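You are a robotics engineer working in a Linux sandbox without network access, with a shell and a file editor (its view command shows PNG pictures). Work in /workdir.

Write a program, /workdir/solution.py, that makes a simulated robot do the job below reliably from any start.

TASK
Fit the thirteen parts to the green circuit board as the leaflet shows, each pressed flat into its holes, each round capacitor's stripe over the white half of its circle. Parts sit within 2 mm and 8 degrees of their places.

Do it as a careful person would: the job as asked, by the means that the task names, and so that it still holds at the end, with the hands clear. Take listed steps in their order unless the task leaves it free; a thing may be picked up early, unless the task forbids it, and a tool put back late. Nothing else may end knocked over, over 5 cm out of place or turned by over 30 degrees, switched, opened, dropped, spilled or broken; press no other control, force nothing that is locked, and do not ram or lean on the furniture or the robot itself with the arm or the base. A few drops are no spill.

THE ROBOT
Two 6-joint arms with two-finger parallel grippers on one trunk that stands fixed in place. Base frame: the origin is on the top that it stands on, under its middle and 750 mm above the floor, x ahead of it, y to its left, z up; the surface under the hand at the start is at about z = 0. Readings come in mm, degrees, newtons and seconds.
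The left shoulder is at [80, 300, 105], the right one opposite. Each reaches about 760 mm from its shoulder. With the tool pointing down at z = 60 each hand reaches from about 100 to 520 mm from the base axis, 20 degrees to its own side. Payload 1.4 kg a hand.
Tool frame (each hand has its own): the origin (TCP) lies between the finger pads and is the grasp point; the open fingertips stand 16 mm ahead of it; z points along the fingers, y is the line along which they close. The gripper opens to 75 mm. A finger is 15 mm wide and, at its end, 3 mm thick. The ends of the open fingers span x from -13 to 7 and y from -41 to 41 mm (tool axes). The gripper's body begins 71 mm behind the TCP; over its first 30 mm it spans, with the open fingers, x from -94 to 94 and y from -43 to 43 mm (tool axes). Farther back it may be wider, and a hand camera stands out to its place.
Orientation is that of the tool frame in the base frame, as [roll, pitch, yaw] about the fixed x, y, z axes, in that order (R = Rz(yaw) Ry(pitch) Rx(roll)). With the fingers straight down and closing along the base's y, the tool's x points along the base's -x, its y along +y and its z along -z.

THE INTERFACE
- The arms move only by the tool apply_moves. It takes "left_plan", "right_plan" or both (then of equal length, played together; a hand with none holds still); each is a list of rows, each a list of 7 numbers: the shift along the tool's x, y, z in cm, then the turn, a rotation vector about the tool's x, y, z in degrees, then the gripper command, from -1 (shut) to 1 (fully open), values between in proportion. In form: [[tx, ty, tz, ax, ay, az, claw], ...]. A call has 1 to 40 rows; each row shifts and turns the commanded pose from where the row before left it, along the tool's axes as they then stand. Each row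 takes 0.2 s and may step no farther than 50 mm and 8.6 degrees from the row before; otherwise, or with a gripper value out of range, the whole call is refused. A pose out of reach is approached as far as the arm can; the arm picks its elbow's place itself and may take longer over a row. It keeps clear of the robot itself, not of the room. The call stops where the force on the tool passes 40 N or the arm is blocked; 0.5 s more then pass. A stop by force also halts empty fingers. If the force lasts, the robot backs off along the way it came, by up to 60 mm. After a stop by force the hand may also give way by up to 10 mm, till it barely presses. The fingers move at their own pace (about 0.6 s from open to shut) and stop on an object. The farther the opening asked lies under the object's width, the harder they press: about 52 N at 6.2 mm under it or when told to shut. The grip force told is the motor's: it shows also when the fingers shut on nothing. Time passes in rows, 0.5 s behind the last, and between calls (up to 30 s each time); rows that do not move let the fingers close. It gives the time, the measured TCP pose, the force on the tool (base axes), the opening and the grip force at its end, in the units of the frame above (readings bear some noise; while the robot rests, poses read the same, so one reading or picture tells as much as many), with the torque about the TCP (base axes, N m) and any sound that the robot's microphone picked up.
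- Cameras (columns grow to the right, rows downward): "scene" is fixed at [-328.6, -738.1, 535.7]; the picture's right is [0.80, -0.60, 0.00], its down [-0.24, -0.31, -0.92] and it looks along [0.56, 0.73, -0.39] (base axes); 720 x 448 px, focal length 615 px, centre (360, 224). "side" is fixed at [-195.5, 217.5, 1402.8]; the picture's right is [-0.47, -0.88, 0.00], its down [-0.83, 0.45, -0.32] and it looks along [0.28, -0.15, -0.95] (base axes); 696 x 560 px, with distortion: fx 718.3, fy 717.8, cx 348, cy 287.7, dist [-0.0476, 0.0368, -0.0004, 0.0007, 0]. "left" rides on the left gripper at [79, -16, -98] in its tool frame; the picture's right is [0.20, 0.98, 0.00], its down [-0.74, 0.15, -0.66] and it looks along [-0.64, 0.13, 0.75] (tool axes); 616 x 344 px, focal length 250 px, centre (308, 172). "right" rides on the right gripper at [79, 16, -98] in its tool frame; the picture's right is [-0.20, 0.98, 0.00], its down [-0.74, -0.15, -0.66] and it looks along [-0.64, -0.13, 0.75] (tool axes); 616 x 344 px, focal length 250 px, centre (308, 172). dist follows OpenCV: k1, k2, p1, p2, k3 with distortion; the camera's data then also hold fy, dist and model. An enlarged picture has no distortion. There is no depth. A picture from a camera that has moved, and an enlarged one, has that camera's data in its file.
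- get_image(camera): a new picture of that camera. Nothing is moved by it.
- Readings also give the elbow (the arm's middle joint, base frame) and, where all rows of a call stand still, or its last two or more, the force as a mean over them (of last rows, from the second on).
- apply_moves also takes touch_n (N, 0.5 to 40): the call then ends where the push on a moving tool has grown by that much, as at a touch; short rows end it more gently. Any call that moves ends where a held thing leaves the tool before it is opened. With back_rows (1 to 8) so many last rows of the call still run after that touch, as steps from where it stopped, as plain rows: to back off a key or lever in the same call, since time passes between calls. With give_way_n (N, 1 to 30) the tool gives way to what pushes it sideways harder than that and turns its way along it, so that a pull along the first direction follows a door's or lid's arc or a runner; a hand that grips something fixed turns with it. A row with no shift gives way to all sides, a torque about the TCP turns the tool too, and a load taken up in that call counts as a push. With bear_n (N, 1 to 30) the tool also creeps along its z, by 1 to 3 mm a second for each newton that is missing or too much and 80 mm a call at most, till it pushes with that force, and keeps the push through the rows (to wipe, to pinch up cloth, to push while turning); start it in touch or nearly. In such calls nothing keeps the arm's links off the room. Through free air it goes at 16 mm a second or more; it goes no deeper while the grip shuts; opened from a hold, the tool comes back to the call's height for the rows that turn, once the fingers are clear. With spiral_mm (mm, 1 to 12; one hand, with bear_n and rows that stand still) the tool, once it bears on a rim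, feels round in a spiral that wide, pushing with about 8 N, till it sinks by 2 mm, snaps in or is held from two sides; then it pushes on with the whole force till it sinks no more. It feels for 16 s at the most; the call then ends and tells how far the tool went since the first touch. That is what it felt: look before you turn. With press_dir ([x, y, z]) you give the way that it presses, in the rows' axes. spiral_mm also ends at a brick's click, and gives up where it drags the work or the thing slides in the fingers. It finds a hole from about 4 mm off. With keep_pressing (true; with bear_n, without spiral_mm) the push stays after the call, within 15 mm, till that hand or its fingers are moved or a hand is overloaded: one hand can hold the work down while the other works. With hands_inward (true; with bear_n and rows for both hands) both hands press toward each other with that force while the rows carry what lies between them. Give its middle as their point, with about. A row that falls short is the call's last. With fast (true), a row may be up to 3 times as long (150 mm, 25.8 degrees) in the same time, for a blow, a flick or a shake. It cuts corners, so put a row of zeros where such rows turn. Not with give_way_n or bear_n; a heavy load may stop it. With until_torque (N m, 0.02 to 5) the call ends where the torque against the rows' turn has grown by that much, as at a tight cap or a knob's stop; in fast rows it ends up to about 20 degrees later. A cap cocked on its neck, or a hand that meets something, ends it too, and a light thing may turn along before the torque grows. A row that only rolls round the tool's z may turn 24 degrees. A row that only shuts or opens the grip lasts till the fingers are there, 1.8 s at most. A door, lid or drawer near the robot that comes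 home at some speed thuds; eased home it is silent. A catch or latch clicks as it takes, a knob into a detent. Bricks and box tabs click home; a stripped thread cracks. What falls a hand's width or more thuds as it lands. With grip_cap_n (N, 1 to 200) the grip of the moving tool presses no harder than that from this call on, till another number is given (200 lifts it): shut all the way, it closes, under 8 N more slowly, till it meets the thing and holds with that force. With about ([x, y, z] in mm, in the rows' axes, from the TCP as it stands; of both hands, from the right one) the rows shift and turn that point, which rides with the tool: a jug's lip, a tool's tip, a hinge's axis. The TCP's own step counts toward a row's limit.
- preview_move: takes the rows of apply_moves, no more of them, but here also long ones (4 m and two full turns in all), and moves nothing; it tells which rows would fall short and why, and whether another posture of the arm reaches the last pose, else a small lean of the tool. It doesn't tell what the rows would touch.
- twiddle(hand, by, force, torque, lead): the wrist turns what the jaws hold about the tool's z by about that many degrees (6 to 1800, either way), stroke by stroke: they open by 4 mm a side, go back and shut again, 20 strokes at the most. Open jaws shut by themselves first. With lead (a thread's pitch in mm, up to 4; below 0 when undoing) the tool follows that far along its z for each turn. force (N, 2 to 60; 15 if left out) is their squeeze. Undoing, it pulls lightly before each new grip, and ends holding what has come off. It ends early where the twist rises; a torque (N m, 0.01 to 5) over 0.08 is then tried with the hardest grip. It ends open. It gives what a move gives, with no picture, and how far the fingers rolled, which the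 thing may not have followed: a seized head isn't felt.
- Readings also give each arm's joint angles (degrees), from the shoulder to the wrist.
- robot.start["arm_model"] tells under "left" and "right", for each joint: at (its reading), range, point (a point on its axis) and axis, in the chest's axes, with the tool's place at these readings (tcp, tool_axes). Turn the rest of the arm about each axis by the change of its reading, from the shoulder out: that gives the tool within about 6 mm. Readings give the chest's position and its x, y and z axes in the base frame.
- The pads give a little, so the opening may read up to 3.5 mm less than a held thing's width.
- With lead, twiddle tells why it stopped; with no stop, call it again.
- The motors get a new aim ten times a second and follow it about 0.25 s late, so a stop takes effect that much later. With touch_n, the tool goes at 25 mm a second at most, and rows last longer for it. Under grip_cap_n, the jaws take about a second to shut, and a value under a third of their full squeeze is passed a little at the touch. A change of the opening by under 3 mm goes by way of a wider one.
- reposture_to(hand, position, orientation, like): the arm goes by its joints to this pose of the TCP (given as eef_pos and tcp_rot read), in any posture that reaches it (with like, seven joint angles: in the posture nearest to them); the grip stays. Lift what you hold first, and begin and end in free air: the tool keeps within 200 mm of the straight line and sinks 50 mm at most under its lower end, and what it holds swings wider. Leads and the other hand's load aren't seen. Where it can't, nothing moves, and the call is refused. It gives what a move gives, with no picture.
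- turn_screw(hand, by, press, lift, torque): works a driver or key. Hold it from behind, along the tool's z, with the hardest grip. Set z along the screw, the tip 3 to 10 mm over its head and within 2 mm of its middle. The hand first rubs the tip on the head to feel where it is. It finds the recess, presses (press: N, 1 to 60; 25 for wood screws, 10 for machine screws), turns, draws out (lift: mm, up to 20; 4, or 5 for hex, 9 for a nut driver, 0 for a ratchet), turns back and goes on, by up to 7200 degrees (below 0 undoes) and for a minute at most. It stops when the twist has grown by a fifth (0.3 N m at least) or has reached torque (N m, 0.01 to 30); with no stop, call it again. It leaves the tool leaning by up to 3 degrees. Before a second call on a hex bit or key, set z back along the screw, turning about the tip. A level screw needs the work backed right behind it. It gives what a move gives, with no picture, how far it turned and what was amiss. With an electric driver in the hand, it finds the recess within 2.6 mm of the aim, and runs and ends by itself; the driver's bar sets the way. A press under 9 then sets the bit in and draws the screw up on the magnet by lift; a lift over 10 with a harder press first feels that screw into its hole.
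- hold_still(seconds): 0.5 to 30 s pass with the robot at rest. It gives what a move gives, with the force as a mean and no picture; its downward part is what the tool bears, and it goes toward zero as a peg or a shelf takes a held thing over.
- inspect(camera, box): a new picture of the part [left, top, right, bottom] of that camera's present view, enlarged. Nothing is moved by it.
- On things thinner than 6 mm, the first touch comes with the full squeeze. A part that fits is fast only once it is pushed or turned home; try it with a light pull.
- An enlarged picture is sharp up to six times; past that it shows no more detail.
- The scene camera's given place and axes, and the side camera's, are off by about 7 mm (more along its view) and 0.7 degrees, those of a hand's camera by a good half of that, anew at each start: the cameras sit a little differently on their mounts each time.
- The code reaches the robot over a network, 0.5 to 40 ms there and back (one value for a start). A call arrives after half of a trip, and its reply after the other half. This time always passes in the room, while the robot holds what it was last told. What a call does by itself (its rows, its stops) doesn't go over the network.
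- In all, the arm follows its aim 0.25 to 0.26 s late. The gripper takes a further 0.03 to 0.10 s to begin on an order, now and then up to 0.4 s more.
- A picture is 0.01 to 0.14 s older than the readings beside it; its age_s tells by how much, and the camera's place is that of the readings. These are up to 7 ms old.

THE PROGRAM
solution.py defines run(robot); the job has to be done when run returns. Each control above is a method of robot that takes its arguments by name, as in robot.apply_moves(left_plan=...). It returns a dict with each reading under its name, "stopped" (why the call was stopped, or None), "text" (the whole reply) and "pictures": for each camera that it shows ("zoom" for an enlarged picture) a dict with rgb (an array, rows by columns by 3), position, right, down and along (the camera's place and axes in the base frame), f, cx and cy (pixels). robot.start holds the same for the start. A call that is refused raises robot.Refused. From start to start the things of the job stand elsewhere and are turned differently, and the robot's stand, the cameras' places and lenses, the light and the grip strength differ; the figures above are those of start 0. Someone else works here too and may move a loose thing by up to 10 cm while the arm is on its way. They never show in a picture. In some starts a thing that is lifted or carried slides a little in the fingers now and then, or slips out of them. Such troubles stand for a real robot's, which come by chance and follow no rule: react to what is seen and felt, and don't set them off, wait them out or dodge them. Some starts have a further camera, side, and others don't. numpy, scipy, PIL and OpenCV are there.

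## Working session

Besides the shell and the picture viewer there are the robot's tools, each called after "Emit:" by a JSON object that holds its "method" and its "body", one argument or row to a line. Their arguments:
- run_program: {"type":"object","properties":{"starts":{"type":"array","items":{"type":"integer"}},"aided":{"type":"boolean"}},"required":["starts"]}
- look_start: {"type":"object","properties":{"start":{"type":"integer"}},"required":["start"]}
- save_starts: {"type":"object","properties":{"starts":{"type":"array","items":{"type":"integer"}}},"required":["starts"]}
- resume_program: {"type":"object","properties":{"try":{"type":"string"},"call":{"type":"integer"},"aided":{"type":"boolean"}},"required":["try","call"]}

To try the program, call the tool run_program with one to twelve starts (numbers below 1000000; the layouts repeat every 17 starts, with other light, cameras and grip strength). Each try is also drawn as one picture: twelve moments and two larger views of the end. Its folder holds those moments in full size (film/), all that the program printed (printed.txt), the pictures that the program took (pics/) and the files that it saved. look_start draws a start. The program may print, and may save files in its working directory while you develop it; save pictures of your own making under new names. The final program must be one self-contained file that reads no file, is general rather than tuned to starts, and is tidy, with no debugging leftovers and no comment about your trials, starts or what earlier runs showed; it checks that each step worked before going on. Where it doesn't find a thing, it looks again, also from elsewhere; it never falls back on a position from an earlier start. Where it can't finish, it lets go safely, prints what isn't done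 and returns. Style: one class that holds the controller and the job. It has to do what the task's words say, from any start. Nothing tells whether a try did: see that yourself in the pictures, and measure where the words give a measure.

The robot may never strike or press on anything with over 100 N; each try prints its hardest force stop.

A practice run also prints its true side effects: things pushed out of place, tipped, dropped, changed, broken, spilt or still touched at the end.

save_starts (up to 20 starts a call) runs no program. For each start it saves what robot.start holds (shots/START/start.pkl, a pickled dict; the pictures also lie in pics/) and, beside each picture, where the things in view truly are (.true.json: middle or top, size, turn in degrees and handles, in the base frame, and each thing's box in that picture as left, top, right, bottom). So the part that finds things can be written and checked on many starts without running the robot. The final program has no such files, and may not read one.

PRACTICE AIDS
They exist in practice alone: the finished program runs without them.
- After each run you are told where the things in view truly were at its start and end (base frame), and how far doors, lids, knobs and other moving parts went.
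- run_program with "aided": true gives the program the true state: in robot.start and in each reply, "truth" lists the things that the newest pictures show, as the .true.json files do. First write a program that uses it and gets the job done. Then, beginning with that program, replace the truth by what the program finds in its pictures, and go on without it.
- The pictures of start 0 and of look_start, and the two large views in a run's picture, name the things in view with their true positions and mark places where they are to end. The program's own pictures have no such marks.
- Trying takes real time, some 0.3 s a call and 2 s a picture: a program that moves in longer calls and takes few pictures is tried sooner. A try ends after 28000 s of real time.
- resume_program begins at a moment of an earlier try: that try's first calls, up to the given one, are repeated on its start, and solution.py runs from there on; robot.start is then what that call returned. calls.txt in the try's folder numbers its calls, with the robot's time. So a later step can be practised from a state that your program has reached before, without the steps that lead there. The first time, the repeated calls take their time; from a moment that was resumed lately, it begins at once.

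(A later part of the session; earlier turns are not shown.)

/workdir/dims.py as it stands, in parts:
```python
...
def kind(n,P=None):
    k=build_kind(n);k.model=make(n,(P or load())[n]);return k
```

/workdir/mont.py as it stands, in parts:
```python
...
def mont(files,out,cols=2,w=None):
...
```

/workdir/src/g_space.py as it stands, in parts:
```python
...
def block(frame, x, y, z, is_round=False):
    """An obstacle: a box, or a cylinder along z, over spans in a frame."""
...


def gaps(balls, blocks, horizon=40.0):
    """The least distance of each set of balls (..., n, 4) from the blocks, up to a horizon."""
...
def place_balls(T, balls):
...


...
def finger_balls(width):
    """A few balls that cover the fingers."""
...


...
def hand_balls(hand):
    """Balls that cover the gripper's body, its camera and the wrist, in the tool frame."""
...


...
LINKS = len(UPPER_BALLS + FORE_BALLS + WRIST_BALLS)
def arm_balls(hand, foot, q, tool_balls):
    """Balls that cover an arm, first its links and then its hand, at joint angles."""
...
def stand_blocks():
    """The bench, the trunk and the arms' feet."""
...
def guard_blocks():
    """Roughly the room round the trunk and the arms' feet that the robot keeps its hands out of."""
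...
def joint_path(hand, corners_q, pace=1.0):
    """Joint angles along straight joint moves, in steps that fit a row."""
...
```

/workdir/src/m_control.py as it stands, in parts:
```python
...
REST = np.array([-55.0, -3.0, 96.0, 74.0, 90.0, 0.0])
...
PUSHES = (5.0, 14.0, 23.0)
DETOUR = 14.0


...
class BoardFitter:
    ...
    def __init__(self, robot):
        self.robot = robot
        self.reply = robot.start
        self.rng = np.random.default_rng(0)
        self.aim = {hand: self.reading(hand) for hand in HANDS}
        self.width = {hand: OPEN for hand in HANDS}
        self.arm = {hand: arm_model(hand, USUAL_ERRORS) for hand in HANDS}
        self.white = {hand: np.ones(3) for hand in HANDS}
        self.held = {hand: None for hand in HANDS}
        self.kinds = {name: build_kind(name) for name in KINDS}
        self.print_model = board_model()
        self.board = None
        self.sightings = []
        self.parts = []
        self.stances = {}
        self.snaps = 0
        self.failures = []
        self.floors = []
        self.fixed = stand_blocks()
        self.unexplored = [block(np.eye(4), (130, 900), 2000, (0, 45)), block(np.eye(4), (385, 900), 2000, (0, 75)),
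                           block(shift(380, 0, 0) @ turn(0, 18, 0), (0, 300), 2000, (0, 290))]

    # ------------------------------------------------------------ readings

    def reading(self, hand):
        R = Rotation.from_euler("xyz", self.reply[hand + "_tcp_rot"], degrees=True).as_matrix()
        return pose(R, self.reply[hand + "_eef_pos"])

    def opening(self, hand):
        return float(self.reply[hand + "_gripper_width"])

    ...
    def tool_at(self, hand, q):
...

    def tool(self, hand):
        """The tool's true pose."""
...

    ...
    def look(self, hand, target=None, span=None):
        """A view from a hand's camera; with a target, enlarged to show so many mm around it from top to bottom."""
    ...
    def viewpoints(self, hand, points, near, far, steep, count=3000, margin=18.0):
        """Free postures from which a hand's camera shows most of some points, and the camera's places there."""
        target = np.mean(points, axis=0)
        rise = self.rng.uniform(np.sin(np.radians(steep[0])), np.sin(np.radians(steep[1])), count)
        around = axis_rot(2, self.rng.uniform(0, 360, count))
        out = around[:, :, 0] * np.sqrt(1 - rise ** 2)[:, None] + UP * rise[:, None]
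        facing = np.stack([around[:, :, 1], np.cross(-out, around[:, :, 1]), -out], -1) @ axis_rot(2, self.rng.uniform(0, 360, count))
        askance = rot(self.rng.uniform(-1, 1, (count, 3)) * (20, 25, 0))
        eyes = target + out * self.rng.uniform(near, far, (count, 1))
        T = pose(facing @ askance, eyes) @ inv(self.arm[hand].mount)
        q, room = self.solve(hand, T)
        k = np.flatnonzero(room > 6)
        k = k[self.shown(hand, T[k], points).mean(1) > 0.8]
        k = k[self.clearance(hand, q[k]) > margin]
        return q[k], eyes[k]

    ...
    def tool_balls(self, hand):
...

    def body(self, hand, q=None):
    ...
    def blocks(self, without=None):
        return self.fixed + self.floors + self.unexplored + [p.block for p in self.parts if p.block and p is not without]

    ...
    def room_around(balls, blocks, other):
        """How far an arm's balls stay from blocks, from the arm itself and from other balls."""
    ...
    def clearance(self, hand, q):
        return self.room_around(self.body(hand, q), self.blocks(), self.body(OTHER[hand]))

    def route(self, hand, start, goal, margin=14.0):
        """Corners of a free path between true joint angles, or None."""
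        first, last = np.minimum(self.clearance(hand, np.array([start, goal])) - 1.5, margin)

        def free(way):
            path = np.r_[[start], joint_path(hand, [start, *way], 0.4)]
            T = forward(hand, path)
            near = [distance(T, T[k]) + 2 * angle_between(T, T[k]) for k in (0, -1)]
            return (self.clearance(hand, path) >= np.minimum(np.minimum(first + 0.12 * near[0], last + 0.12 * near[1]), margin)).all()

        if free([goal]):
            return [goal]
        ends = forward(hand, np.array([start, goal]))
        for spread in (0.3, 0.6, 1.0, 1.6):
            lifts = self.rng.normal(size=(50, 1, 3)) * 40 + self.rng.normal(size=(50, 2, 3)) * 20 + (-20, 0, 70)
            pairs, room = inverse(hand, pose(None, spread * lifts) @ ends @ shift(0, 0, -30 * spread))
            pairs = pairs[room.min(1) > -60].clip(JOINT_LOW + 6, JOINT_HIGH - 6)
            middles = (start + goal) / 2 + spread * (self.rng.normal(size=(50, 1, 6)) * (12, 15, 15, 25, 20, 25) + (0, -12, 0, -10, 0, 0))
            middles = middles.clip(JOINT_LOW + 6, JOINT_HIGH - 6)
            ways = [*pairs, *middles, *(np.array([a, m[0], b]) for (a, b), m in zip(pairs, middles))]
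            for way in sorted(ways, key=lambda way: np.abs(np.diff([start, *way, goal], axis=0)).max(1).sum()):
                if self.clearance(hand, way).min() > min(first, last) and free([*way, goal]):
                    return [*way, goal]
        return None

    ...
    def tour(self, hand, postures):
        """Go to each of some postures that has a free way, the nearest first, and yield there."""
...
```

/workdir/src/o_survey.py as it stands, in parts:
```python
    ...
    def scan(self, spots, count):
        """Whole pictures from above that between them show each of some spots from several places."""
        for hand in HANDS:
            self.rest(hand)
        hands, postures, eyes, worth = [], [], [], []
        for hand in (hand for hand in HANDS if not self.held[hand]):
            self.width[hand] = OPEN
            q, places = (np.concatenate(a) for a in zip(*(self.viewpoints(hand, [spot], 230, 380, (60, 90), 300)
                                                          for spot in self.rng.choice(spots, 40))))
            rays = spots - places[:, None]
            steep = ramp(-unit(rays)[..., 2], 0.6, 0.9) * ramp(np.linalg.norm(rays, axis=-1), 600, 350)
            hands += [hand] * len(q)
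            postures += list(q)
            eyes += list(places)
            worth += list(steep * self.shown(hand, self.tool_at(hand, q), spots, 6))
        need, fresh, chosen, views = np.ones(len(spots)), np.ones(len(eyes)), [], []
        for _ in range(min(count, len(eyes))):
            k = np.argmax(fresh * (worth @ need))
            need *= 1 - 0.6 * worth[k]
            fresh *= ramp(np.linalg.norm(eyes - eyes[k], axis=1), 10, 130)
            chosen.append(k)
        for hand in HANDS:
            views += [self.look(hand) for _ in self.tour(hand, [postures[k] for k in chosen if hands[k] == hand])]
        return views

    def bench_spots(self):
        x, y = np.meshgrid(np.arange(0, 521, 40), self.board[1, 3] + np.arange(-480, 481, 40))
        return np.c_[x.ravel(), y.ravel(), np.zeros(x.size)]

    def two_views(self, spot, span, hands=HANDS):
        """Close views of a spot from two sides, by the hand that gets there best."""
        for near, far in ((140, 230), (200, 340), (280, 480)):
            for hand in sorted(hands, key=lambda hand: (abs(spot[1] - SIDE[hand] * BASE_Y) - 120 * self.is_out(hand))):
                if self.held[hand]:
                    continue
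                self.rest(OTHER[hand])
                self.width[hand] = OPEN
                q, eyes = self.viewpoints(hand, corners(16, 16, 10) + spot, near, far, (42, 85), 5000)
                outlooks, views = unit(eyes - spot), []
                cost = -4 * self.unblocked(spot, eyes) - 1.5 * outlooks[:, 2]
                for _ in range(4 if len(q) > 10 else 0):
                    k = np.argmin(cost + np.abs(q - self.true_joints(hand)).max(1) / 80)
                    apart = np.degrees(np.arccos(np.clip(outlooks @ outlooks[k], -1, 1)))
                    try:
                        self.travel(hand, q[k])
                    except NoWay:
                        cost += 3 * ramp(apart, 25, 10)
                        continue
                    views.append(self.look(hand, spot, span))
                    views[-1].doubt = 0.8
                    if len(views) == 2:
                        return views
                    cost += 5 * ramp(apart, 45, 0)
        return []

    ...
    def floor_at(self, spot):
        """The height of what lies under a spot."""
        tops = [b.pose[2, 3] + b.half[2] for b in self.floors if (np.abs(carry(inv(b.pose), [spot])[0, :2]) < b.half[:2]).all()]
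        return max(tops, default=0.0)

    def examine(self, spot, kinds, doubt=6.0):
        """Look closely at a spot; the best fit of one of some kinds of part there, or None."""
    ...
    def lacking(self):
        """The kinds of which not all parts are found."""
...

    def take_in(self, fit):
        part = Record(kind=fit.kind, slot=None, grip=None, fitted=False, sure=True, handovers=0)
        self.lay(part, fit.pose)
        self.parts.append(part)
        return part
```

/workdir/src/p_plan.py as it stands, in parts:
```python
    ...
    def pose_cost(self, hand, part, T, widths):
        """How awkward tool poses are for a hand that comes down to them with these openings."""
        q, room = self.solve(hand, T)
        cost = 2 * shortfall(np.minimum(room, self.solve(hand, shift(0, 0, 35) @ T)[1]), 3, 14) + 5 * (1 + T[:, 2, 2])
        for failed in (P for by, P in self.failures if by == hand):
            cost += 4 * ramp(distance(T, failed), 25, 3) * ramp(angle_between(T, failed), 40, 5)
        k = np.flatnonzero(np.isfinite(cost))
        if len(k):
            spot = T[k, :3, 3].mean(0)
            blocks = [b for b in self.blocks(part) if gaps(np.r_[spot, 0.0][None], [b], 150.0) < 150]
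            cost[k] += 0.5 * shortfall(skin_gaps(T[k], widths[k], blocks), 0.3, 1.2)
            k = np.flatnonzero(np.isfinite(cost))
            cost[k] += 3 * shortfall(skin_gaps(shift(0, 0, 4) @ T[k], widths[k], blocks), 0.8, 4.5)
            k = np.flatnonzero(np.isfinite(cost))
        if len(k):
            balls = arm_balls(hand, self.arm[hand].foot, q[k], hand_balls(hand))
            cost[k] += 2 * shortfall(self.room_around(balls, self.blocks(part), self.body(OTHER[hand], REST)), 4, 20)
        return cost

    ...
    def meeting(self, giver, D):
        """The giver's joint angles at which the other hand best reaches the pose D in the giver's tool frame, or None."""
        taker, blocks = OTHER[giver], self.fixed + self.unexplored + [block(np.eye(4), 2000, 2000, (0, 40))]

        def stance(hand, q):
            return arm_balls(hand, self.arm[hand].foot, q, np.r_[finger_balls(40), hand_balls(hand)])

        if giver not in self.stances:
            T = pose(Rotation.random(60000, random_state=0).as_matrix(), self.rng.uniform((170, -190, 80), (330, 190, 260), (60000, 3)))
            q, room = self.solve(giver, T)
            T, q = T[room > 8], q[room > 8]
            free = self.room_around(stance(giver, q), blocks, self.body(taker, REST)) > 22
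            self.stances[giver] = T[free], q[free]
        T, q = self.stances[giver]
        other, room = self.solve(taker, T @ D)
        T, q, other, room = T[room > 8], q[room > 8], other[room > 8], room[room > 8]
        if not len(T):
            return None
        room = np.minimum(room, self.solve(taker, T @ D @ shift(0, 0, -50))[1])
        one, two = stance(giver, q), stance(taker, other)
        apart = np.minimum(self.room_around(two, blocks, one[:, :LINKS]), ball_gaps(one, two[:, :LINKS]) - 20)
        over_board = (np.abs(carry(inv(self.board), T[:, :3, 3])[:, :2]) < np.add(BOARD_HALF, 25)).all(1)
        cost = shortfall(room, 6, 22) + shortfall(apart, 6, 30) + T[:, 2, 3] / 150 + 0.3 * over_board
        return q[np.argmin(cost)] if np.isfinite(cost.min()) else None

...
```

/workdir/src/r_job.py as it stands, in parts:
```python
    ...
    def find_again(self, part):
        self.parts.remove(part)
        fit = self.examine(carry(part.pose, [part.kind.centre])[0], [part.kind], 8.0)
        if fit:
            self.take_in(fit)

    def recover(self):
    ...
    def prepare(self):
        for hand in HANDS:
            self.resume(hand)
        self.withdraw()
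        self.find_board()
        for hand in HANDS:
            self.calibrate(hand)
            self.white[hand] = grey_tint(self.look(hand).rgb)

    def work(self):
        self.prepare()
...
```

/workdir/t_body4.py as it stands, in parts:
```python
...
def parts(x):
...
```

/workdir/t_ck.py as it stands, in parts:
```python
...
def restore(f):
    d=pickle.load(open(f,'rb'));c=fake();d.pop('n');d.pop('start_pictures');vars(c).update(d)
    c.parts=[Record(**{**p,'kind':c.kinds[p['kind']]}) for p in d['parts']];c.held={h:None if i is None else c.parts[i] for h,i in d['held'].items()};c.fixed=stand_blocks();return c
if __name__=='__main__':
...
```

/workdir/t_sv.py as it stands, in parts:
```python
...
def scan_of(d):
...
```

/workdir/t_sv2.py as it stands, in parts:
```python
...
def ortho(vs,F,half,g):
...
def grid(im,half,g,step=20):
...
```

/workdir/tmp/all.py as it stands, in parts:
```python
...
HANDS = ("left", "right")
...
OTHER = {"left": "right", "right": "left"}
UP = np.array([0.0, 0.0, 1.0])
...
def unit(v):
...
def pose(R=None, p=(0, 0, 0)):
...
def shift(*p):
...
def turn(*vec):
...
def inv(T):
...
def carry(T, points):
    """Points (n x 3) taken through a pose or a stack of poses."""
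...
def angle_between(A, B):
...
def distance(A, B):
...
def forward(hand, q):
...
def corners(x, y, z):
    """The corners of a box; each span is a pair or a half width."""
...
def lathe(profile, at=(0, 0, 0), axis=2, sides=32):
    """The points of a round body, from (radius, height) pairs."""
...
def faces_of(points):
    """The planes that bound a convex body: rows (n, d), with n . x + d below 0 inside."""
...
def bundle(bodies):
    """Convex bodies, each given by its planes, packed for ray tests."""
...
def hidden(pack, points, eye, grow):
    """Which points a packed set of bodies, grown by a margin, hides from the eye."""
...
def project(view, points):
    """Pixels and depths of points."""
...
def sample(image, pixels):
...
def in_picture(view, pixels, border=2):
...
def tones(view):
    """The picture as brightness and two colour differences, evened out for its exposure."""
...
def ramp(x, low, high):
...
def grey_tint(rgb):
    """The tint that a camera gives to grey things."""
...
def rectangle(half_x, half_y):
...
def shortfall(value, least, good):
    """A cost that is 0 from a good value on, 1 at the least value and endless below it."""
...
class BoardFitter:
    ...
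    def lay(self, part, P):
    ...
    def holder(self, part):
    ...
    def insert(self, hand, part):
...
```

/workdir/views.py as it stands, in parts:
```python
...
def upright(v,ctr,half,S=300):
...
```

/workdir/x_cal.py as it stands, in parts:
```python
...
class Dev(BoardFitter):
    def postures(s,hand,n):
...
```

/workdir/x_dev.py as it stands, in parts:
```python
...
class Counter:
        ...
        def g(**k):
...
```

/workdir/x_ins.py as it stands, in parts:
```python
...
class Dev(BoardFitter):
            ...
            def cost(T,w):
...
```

View /workdir/tmp/a.png

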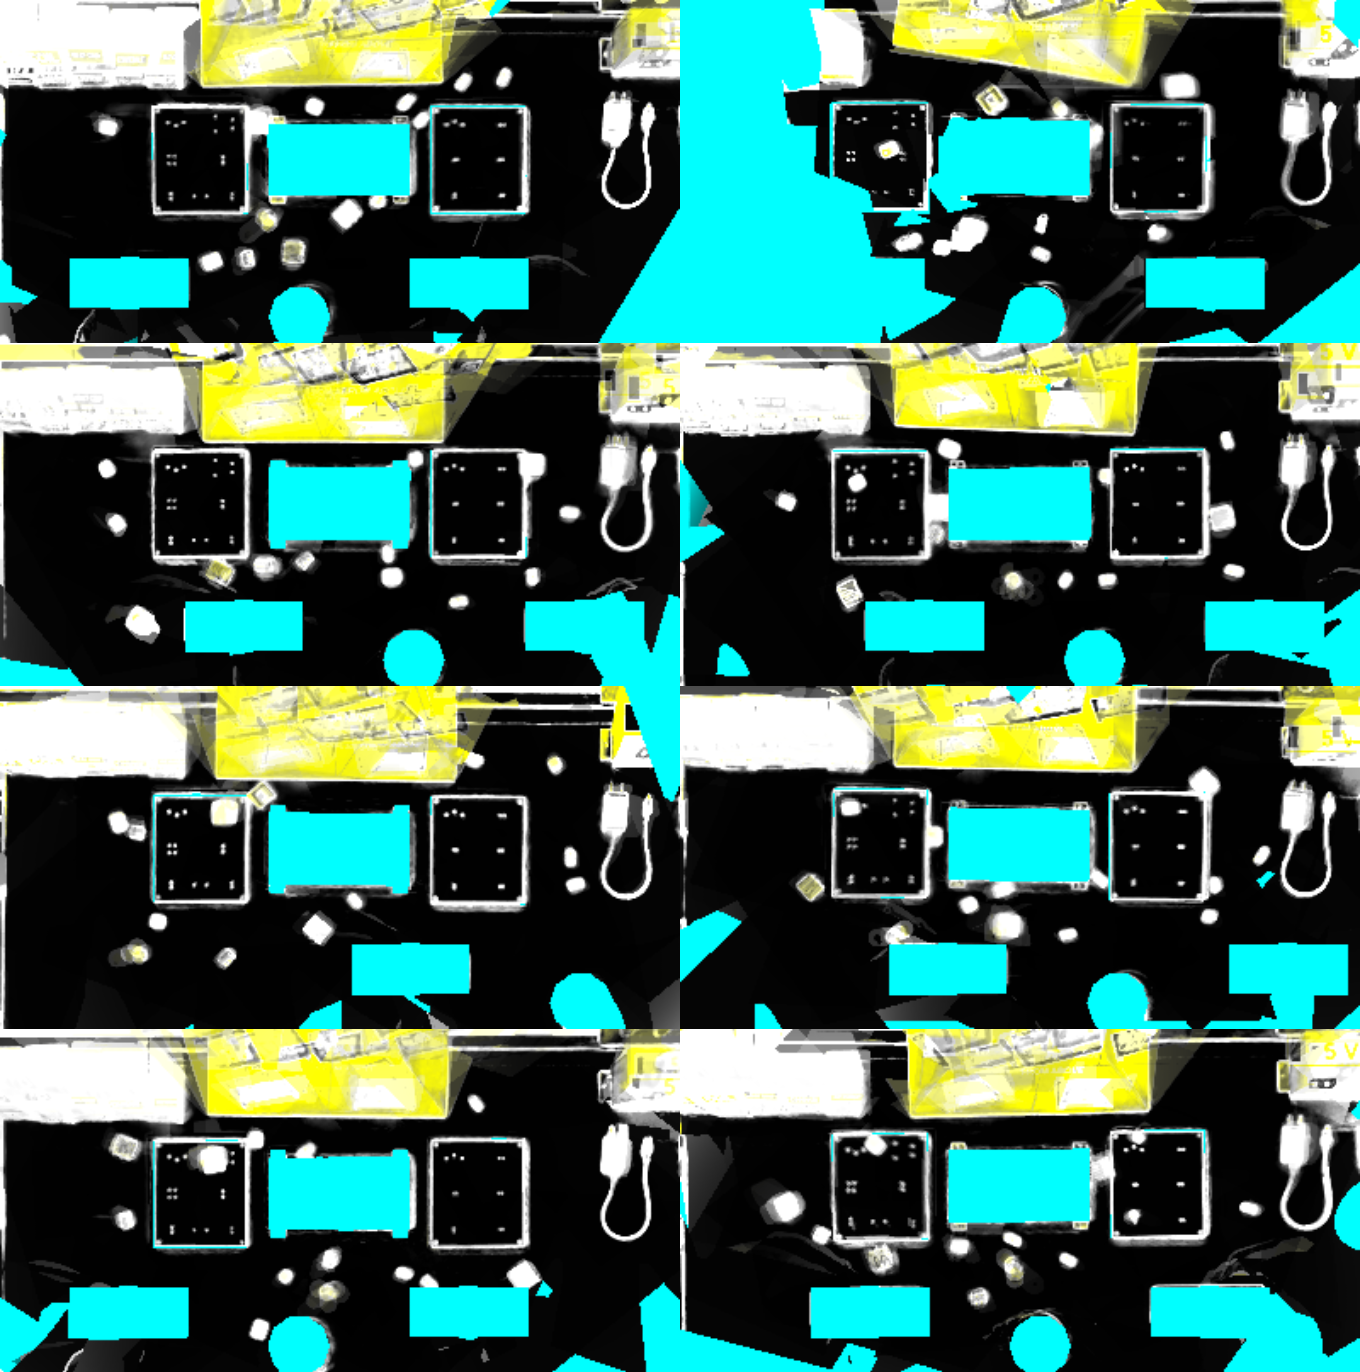

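```bash
cd /workdir && cat > tmp/t3.py <<'EOF'
import sys;sys.path.insert(0,'/workdir')
from t_sv2 import *
ims=[]
for s in (34,36,37,38,39,40,43):
    c,vs=scan_of(f'runs/020_start{s}')
    for sg in(1,-1):
        F=c.board@shift(245*sg,0,0);F[2,3]=14;im=ortho(vs,F@turn(180,0,0),(100,110),.25).astype(float);r=(im[...,2]-im[...,1])
        def e(p):
            p=cv2.GaussianBlur(p[None],(0,0),2)[0];g=np.gradient(p);n=len(p);return (g[:n//4].argmax()+.5-n/2)*.25,(n-n//4+g[-(n//4):].argmin()+.5-n/2)*.25
        print(s,sg,e(np.median(r[200:680],0)),e(np.median(r[:,200:600],1)))
        if s in(36,43):ims.append(grid(cv2.resize(im.astype(np.uint8),None,fx=.75,fy=.75),(100,110),1/3))
mont(ims,'tmp/a.png',2)
EOF
export OMP_NUM_THREADS=1; python3 tmp/t3.py
```

```text
34 1 (np.float64(-84.125), np.float64(80.875)) (np.float64(-93.375), np.float64(94.625))
34 -1 (np.float64(-85.625), np.float64(84.125)) (np.float64(-93.625), np.float64(95.125))
36 1 (np.float64(-84.625), np.float64(82.625)) (np.float64(-95.125), np.float64(95.625))
36 -1 (np.float64(-84.625), np.float64(84.125)) (np.float64(-94.375), np.float64(93.875))
37 1 (np.float64(-83.125), np.float64(83.875)) (np.float64(-94.125), np.float64(93.375))
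37 -1 (np.float64(-85.125), np.float64(82.625)) (np.float64(-92.625), np.float64(94.625))
38 1 (np.float64(-83.125), np.float64(83.125)) (np.float64(-94.875), np.float64(95.375))
38 -1 (np.float64(-83.375), np.float64(82.375)) (np.float64(-92.125), np.float64(96.875))
39 1 (np.float64(-84.375), np.float64(84.625)) (np.float64(-95.625), np.float64(92.375))
39 -1 (np.float64(-83.875), np.float64(82.375)) (np.float64(-92.125), np.float64(94.625))
40 1 (np.float64(-82.625), np.float64(82.625)) (np.float64(-94.125), np.float64(95.625))
40 -1 (np.float64(-81.625), np.float64(84.875)) (np.float64(-94.625), np.float64(95.125))
43 1 (np.float64(-83.875), np.float64(81.375)) (np.float64(-92.125), np.float64(92.625))
43 -1 (np.float64(-82.125), np.float64(83.875)) (np.float64(-94.375), np.float64(96.375))
```

```bash
cd /workdir && cat > src/j_bench.py <<'EOF'


# ---------------------------------------------------------------- a map of the bench

CELL = 3.0


def fixture_blocks(board):
    """The two foam plates beside the board, its holder, and the four tabs that fix that to the bench."""
    base = board @ shift(0, 0, -board[2, 3])
    plates = [block(base @ shift(u, 0, 0), 83, 94, (0, 14)) for u in (-245, 245)]
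    tabs = [block(base @ shift(u, v, 0), 13, 7, (0, 2.5)) for u, v in rectangle(109, 70)]
    return plates + [block(base, 123.5, 63.5, (0, board[2, 3]))] + tabs


def bench_cells(board):
    """The middles of the map's cells: rows along x, columns along y."""
    x, y = np.meshgrid(np.arange(-45, 560, CELL), board[1, 3] + np.arange(-600, 600, CELL), indexing="ij")
    return np.dstack([x, y, 0 * x])


def covered(b, points, margin=0.0):
    """Which points lie over or under a block that stands upright."""
    return (np.abs((points - b.pose[:3, 3]) @ b.pose[:3, :2]) < b.half[:2] + margin).all(-1)


def block_screen(b):
    points = lathe([(b.half[0], -b.half[2]), (b.half[0], b.half[2])], sides=10) if b.round else corners(*b.half)
    return b.pose, bundle([faces_of(points)])


def sight_weights(view, cells, screens):
    """The pixels at which a view shows the cells, and how much it counts for each."""
    pixels, depth = project(view, cells)
    eye = view.camera[:3, 3]
    rays, arms = cells - eye, view.arms[:, :3] - eye
    weight = ramp(-unit(rays)[..., 2], 0.35, 0.85) * ramp(np.linalg.norm(rays, axis=-1), 800, 350)
    shown = in_picture(view, pixels, 3) & (depth > 40) & (weight > 0)
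    along = unit(rays[shown]) @ arms.T
    shown[shown] = ((along < 0) | ((arms ** 2).sum(1) - along ** 2 > view.arms[:, 3] ** 2)).all(1)
    for grow, some in ((3.0, view.screens), (0.5, screens)):
        for frame, pack in some:
            back = inv(frame)
            shown[shown] = ~hidden(pack, carry(back, cells[shown]), carry(back, [eye])[0], grow)
    return pixels, weight * shown


def chart_bench(views, cells, fixtures):
    """For each cell: how surely something lies on the bench or the plate there, how pale that is, and whether it was seen."""
    on_plate = covered(fixtures[0], cells) | covered(fixtures[1], cells)
    points = cells + UP * (3 + 14 * on_plate[..., None])
    screens = [block_screen(b) for b in fixtures]
    odd, pale, total = np.zeros((3, *on_plate.shape))
    for view in views:
        pixels, weight = sight_weights(view, points, screens)
        slopes = np.sqrt(sum((cv2.Sobel(tones(view), cv2.CV_32F, *d, scale=0.125) ** 2).sum(-1) for d in ((1, 0), (0, 1))))
        rough, shade = sample(cv2.blur(slopes, (3, 3)), pixels), sample(tones(view), pixels)
        light, tint = shade[..., 0], shade[..., 1:] / shade[..., :1]
        for floor in (on_plate, ~on_plate):
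            usual = floor & (weight > 0) & (cells[..., 0] < 380) & (rough < 0.02)
            if usual.sum() > 150:
                change, level = tint - np.median(tint[usual], axis=0), light / np.median(light[usual])
                cream = ramp(level, 1.05, 1.15) * ramp(change[..., 1], 0.015, 0.035) * ramp(change[..., 1], 0.14, 0.1)
                signs = ramp(np.linalg.norm(change, axis=-1), 0.04, 0.08), ramp(rough / light, 0.02, 0.04), ramp(level, 0.72, 0.6)
                odd += weight * floor * np.maximum.reduce([*signs, cream])
                pale += weight * floor * cream
                total += weight * floor
    odd = (odd + 0.02) / (total + 0.02)
    large = cv2.morphologyEx((odd > 0.75).astype(np.uint8), cv2.MORPH_OPEN, np.ones((19, 19)))
    large = cv2.dilate(large, np.ones((3, 3))) > 0
    return Record(cells=cells, odd=odd, pale=pale / (total + 0.02), large=large, small=(odd > 0.7) & (total > 0.03) & ~large)


def wall_block(x, y, leaning):
    """What stands on the bench from x on: a card that leans back, or low things."""
    return block(shift(x, 0, 0) @ turn(0, 18 * leaning, 0), (0, 300), y, (0, 300 if leaning else 85))


def back_blocks(chart):
    """Blocks over the large things at the back of the bench."""
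    x, y = chart.cells[:, 0, 0], chart.cells[0, :, 1]
    taken = (chart.large | (x > 540)[:, None]) & (x > 350)[:, None]
    front = np.argmax(taken, axis=0)
    behind = np.minimum(front + np.arange(2, 10)[:, None], len(x) - 1)
    leaning = cv2.blur(np.take_along_axis(chart.pale, behind, 0), (15, 1)).mean(0) > 0.25
    blocks, first = [], 0
    for k in range(1, len(y) + 1):
        if k == len(y) or leaning[k] != leaning[first] or np.ptp(front[first:k + 1]) > 2 + (k - first < 10) * 12:
            ends = y[first] - (CELL if first else 1000), y[k - 1] + (CELL if k < len(y) else 1000)
            blocks.append(wall_block(x[front[first:k].min()] + CELL, ends, leaning[first]))
            first = k
    return blocks


def blob_depths(chart):
    """How deep each cell lies inside a small thing."""
    return CELL * (cv2.distanceTransform(chart.small.astype(np.uint8), cv2.DIST_L2, 5) - 0.5)


def blob_blocks(chart):
    """Blocks over the small things on a chart."""
    blocks = []
    for outline in cv2.findContours((blob_depths(chart) > 8).astype(np.uint8), cv2.RETR_EXTERNAL, cv2.CHAIN_APPROX_SIMPLE)[0]:
        middle, sides, angle = cv2.minAreaRect(outline[:, 0, ::-1])
        frame = shift(chart.cells[0, 0] + CELL * np.r_[middle, 0]) @ turn(0, 0, angle)
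        blocks.append(block(frame, *(CELL * np.array(sides) / 2 + 7), (0, 30)))
    return blocks


def footprint(kind, P, cells, margin):
    """Which cells lie under a part, or within a margin of that."""
    outline = (carry(P, np.r_[kind.body, kind.tips])[:, :2] - cells[0, 0, :2]) / CELL
    mask = np.zeros(cells.shape[:2], np.uint8)
    cv2.fillConvexPoly(mask, cv2.convexHull(np.round(outline[:, ::-1]).astype(np.int32)), 1)
    return cv2.dilate(mask, np.ones((3, 3)), iterations=round(margin / CELL)) > 0
EOF
python3 - <<'EOF'
s=open('src/o_survey.py').read()
a=s.index('    def bench_spots');b=s.index('    def two_views')
s=s[:a]+s[b:]
s=s.replace('''        for hand in HANDS:
            views += [self.look(hand) for _ in self.tour(hand, [postures[k] for k in chosen if hands[k] == hand])]
''','''        for hand in HANDS:
            for _ in self.tour(hand, [postures[k] for k in chosen if hands[k] == hand]):
                views.append(self.look(hand))
                views[-1].arms = np.r_[self.body(hand)[:LINKS - 2], self.body(OTHER[hand])]
''')
s=s.replace('''        tops = [b.pose[2, 3] + b.half[2] for b in self.floors if (np.abs(carry(inv(b.pose), [spot])[0, :2]) < b.half[:2]).all()]
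        return max(tops, default=0.0)''','''        return max((2 * b.half[2] for b in self.fixtures if covered(b, spot)), default=0.0)''')
a=s.index('    def take_in')
s=s[:a]+'''    def take_in(self, fit):
        """Note a part that was found. Of too many of one kind, the loose one that fits worst is dropped."""
        part = Record(kind=fit.kind, quality=fit.support + 0.3 * fit.colour, slot=None, grip=None, fitted=False, sure=True, handovers=0)
        self.lay(part, fit.pose)
        self.oddments = [b for b in self.oddments if not covered(b, fit.pose[:3, 3], 10)]
        wanted = any(kind is fit.kind for kind in self.lacking())
        self.parts.append(part)
        if not wanted:
            self.forget(min((p for p in self.loose() if p.kind is fit.kind), key=lambda p: p.quality))

    def loose(self):
        return [part for part in self.parts if not part.fitted and not self.holder(part)]

    def forget(self, part):
        self.parts = [other for other in self.parts if other is not part]

    def survey(self, around=None):
        """Look for the parts that are lacking, all over the bench or round a place."""
        cells = bench_cells(self.board)
        spots = cells[15:190:13, 40:-35:13].reshape(-1, 3)
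        if around is not None:
            spots = spots[np.argsort(np.linalg.norm(spots - around, axis=1))[:50]]
        chart = chart_bench(self.scan(spots, 16 if around is None else 5), cells, self.fixtures + self.fixed[1:])
        if around is None and (self.walls is self.unexplored):
            self.walls = back_blocks(chart)
        for part in self.loose():
            if chart.odd[footprint(part.kind, part.pose, cells, 0)].mean() < 0.4:
                self.forget(part)
        tried = np.zeros(chart.odd.shape, bool)
        place = self.board[:3, 3] if around is None else around
        unlikely = ramp(np.linalg.norm(cells - place, axis=-1), *((470, 520) if around is None else (110, 200)))
        for _ in range(32 if around is None else 6):
            for part in self.loose():
                chart.small &= ~footprint(part.kind, part.pose, cells, 6)
            depth = blob_depths(chart)
            merit = np.minimum(depth, 8) + 0.15 * depth - 6 * unlikely
            merit[tried | (depth < 5)] = -np.inf
            near = 1 - np.linalg.norm(cells - self.tool(max(HANDS, key=self.is_out))[:3, 3], axis=-1) / 120
            k = np.unravel_index(np.argmax(merit + near * (merit > 8)), merit.shape)
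            if merit[k] < 2 or not self.lacking():
                break
            fit = self.examine(cells[k], self.kinds.values())
            if fit:
                self.take_in(fit)
            tried |= np.linalg.norm(cells - cells[k], axis=-1) < (9 if fit else 12 + depth[k])
        if around is None:
            self.oddments = blob_blocks(chart)
'''
open('src/o_survey.py','w').write(s)

s=open('src/m_control.py').read()
a=s.index('        self.floors = []');b=s.index('    # ------------------------------------------------------------ readings')
s=s[:a]+'''        self.fixed, self.guard = stand_blocks(), guard_blocks()
        self.fixtures, self.oddments = [], []
        self.walls = self.unexplored = [wall_block(380, 2000, True), wall_block(385, 2000, False)]

'''+s[b:]
s=s.replace('''        return self.fixed + self.floors + self.unexplored + [p.block for p in self.parts if p.block and p is not without]''',
'''        return self.fixed + self.fixtures + self.walls + self.oddments + [p.block for p in self.parts if p.block and p is not without]''')
s=s.replace('''        return self.room_around(self.body(hand, q), self.blocks(), self.body(OTHER[hand]))
''','''        return self.room_around(self.body(hand, q), self.blocks() + self.guard, self.body(OTHER[hand]))

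    def height(self, hand, q):
        """How high the lowest point of a hand and its load is."""
        balls = place_balls(self.tool_at(hand, q), self.tool_balls(hand))
        return (balls[..., 2] - balls[..., 3]).min(-1)
''')
s=s.replace('''        k = k[self.clearance(hand, q[k]) > margin]
''','''        k = k[self.height(hand, q[k]) > CRUISE + 5]
        k = k[self.clearance(hand, q[k]) > margin]
''')
a=s.index('        first, last = np.minimum(self.clearance');b=s.index('        if free([goal]):')
s=s[:a]+'''        tests = [(measure, np.minimum(measure(hand, np.array([start, goal])) - 1.5, least), least)
                 for measure, least in ((self.height, CRUISE), (self.clearance, margin))]

        def free(way):
            path = np.r_[[start], joint_path(hand, [start, *way], 0.4)]
            T = forward(hand, path)
            near = np.stack([distance(T, T[k]) + 2 * angle_between(T, T[k]) for k in (0, -1)], 1)
            return all((measure(hand, path) >= np.minimum((ends + 0.12 * near).min(1), least)).all() for measure, ends, least in tests)

'''+s[b:]
s=s.replace("if self.clearance(hand, way).min() > min(first, last) and free([*way, goal]):","if self.clearance(hand, way).min() > tests[1][1].min() and free([*way, goal]):")
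s=s.replace("DETOUR = 14.0","DETOUR = 14.0\nCRUISE = 52.0")
open('src/m_control.py','w').write(s)

s=open('src/p_plan.py').read()
s=s.replace('''            balls = arm_balls(hand, self.arm[hand].foot, q[k], hand_balls(hand))
            cost[k] += 2 * shortfall(self.room_around(balls, self.blocks(part), self.body(OTHER[hand], REST)), 4, 20)
''','''            balls = arm_balls(hand, self.arm[hand].foot, q[k], np.r_[hand_balls(hand), finger_balls(35)])
            cost[k] += 2 * shortfall(self.room_around(balls[:, :-14], self.blocks(part), self.body(OTHER[hand], REST)), 4, 20)
            cost[k] += 4 * shortfall(gaps(balls[:, 3:], self.guard), -18, 12)
''')
s=s.replace("self.fixed + self.unexplored + [block","self.fixed + self.guard + self.walls + [block")
open('src/p_plan.py','w').write(s)
s=open('src/r_job.py').read()
s=s.replace('''        self.parts.remove(part)
        fit = self.examine(carry(part.pose, [part.kind.centre])[0], [part.kind], 8.0)
        if fit:
            self.take_in(fit)
''','''        self.forget(part)
        spot = carry(part.pose, [part.kind.centre])[0]
        fit = self.examine(spot, [part.kind], 8.0)
        if fit:
            self.take_in(fit)
        else:
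            self.survey(spot)
''')
s=s.replace('''            self.white[hand] = grey_tint(self.look(hand).rgb)
''','''            self.white[hand] = grey_tint(self.look(hand).rgb)
        self.fixtures = fixture_blocks(self.board)
''')
open('src/r_job.py','w').write(s)
s=open('t_ck.py').read()
s=s.replace("c.fixed=stand_blocks();return c","c.fixed=stand_blocks();c.guard=guard_blocks();c.fixtures=fixture_blocks(c.board);return c")
open('t_ck.py','w').write(s)
EOF
cat > t_sv3.py <<'EOF'
from t_sv import *
import time
def arms_of(c,v):return np.r_[c.body(v.hand,v.q)[:LINKS-2],c.body(OTHER[v.hand],np.array([-35.0, -32.0, 112.0, 72.0, 90.0, 0.0]))]
def draw(m,blocks,S=1.7):
    im=np.dstack([m.odd*(1-m.pale),m.odd*~m.small,m.odd])*255*np.where(m.large,.5,1)[...,None];im=cv2.resize(im[::-1,::-1].astype(np.uint8),None,fx=S,fy=S)
    for b in blocks:
        p=carry(b.pose,np.c_[rectangle(*b.half[:2]),np.full(4,-b.half[2])]);u=((m.cells[-1,-1,:2]-p[:,:2])/CELL+.5)*S
        cv2.polylines(im,[u[:,::-1].round().astype(np.int32)],True,(0,255,0) if b.half[2]>100 else (255,128,0),1)
    return im
if __name__=='__main__':
  ims=[]
  for s in sys.argv[1:]:
    c,vs=scan_of(f'runs/020_start{s}')
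    for v in vs:v.arms=arms_of(c,v)
    cells=bench_cells(c.board);m=chart_bench(vs,cells,c.fixtures+c.fixed[1:]);w=back_blocks(m);print(s,len(w));pickle.dump(w,open(f'tmp/walls{s}.pkl','wb'))
    ims.append(draw(m,w+blob_blocks(m)))
  mont(ims,'tmp/a.png',2)
EOF
export OMP_NUM_THREADS=1; python3 t_sv3.py 34 35 36 37 38 39 40 43
```

```text
34 16
35 23
36 13
37 22
38 14
39 15
40 8
43 14
```

View /workdir/tmp/a.png

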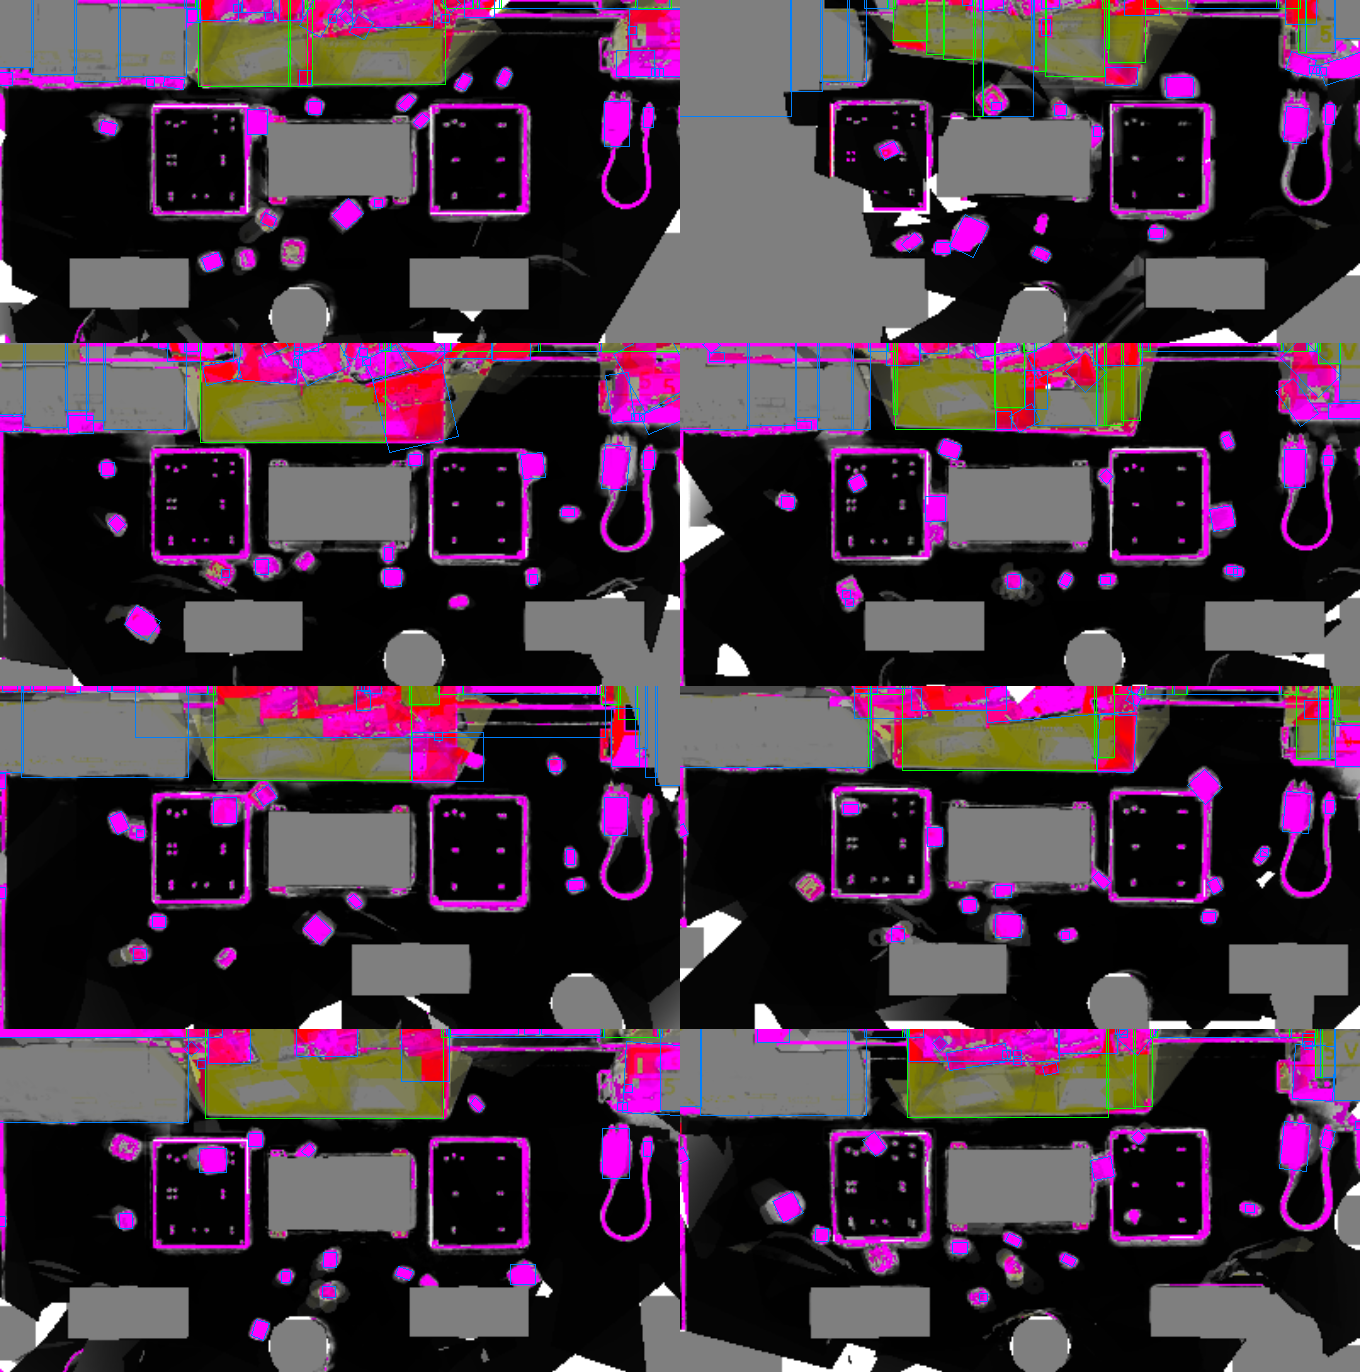

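```bash
cd /workdir && python3 - <<'EOF'
s=open('src/j_bench.py').read()
a=s.index('    odd = (odd + 0.02)');b=s.index('def wall_block')
s=s[:a]+'''    odd = cv2.GaussianBlur((odd + 0.02) / (total + 0.02), (0, 0), 0.7)
    core = cv2.blur(ramp(odd, 0.4, 0.7), (21, 21)) > 0.96
    large = cv2.dilate(core.astype(np.uint8), np.ones((21, 21))) > 0
    small = (odd > 0.6) & (total > 0.03) & ~(cv2.dilate(core.astype(np.uint8), np.ones((25, 25))) > 0)
    return Record(cells=cells, odd=odd, pale=pale / (total + 0.02), large=large & (total > 0.03), small=small)


'''+s[b:]
s=s.replace("(chart.large | (x > 540)[:, None]) & (x > 350)[:, None]","(chart.large | (x > 540)[:, None]) & (x > 360)[:, None]")
open('src/j_bench.py','w').write(s)
EOF
export OMP_NUM_THREADS=1; python3 t_sv3.py 34 35 36 37 38 39 40 43
```

```text
34 12
35 24
36 17
37 19
38 14
39 14
40 9
43 13
```

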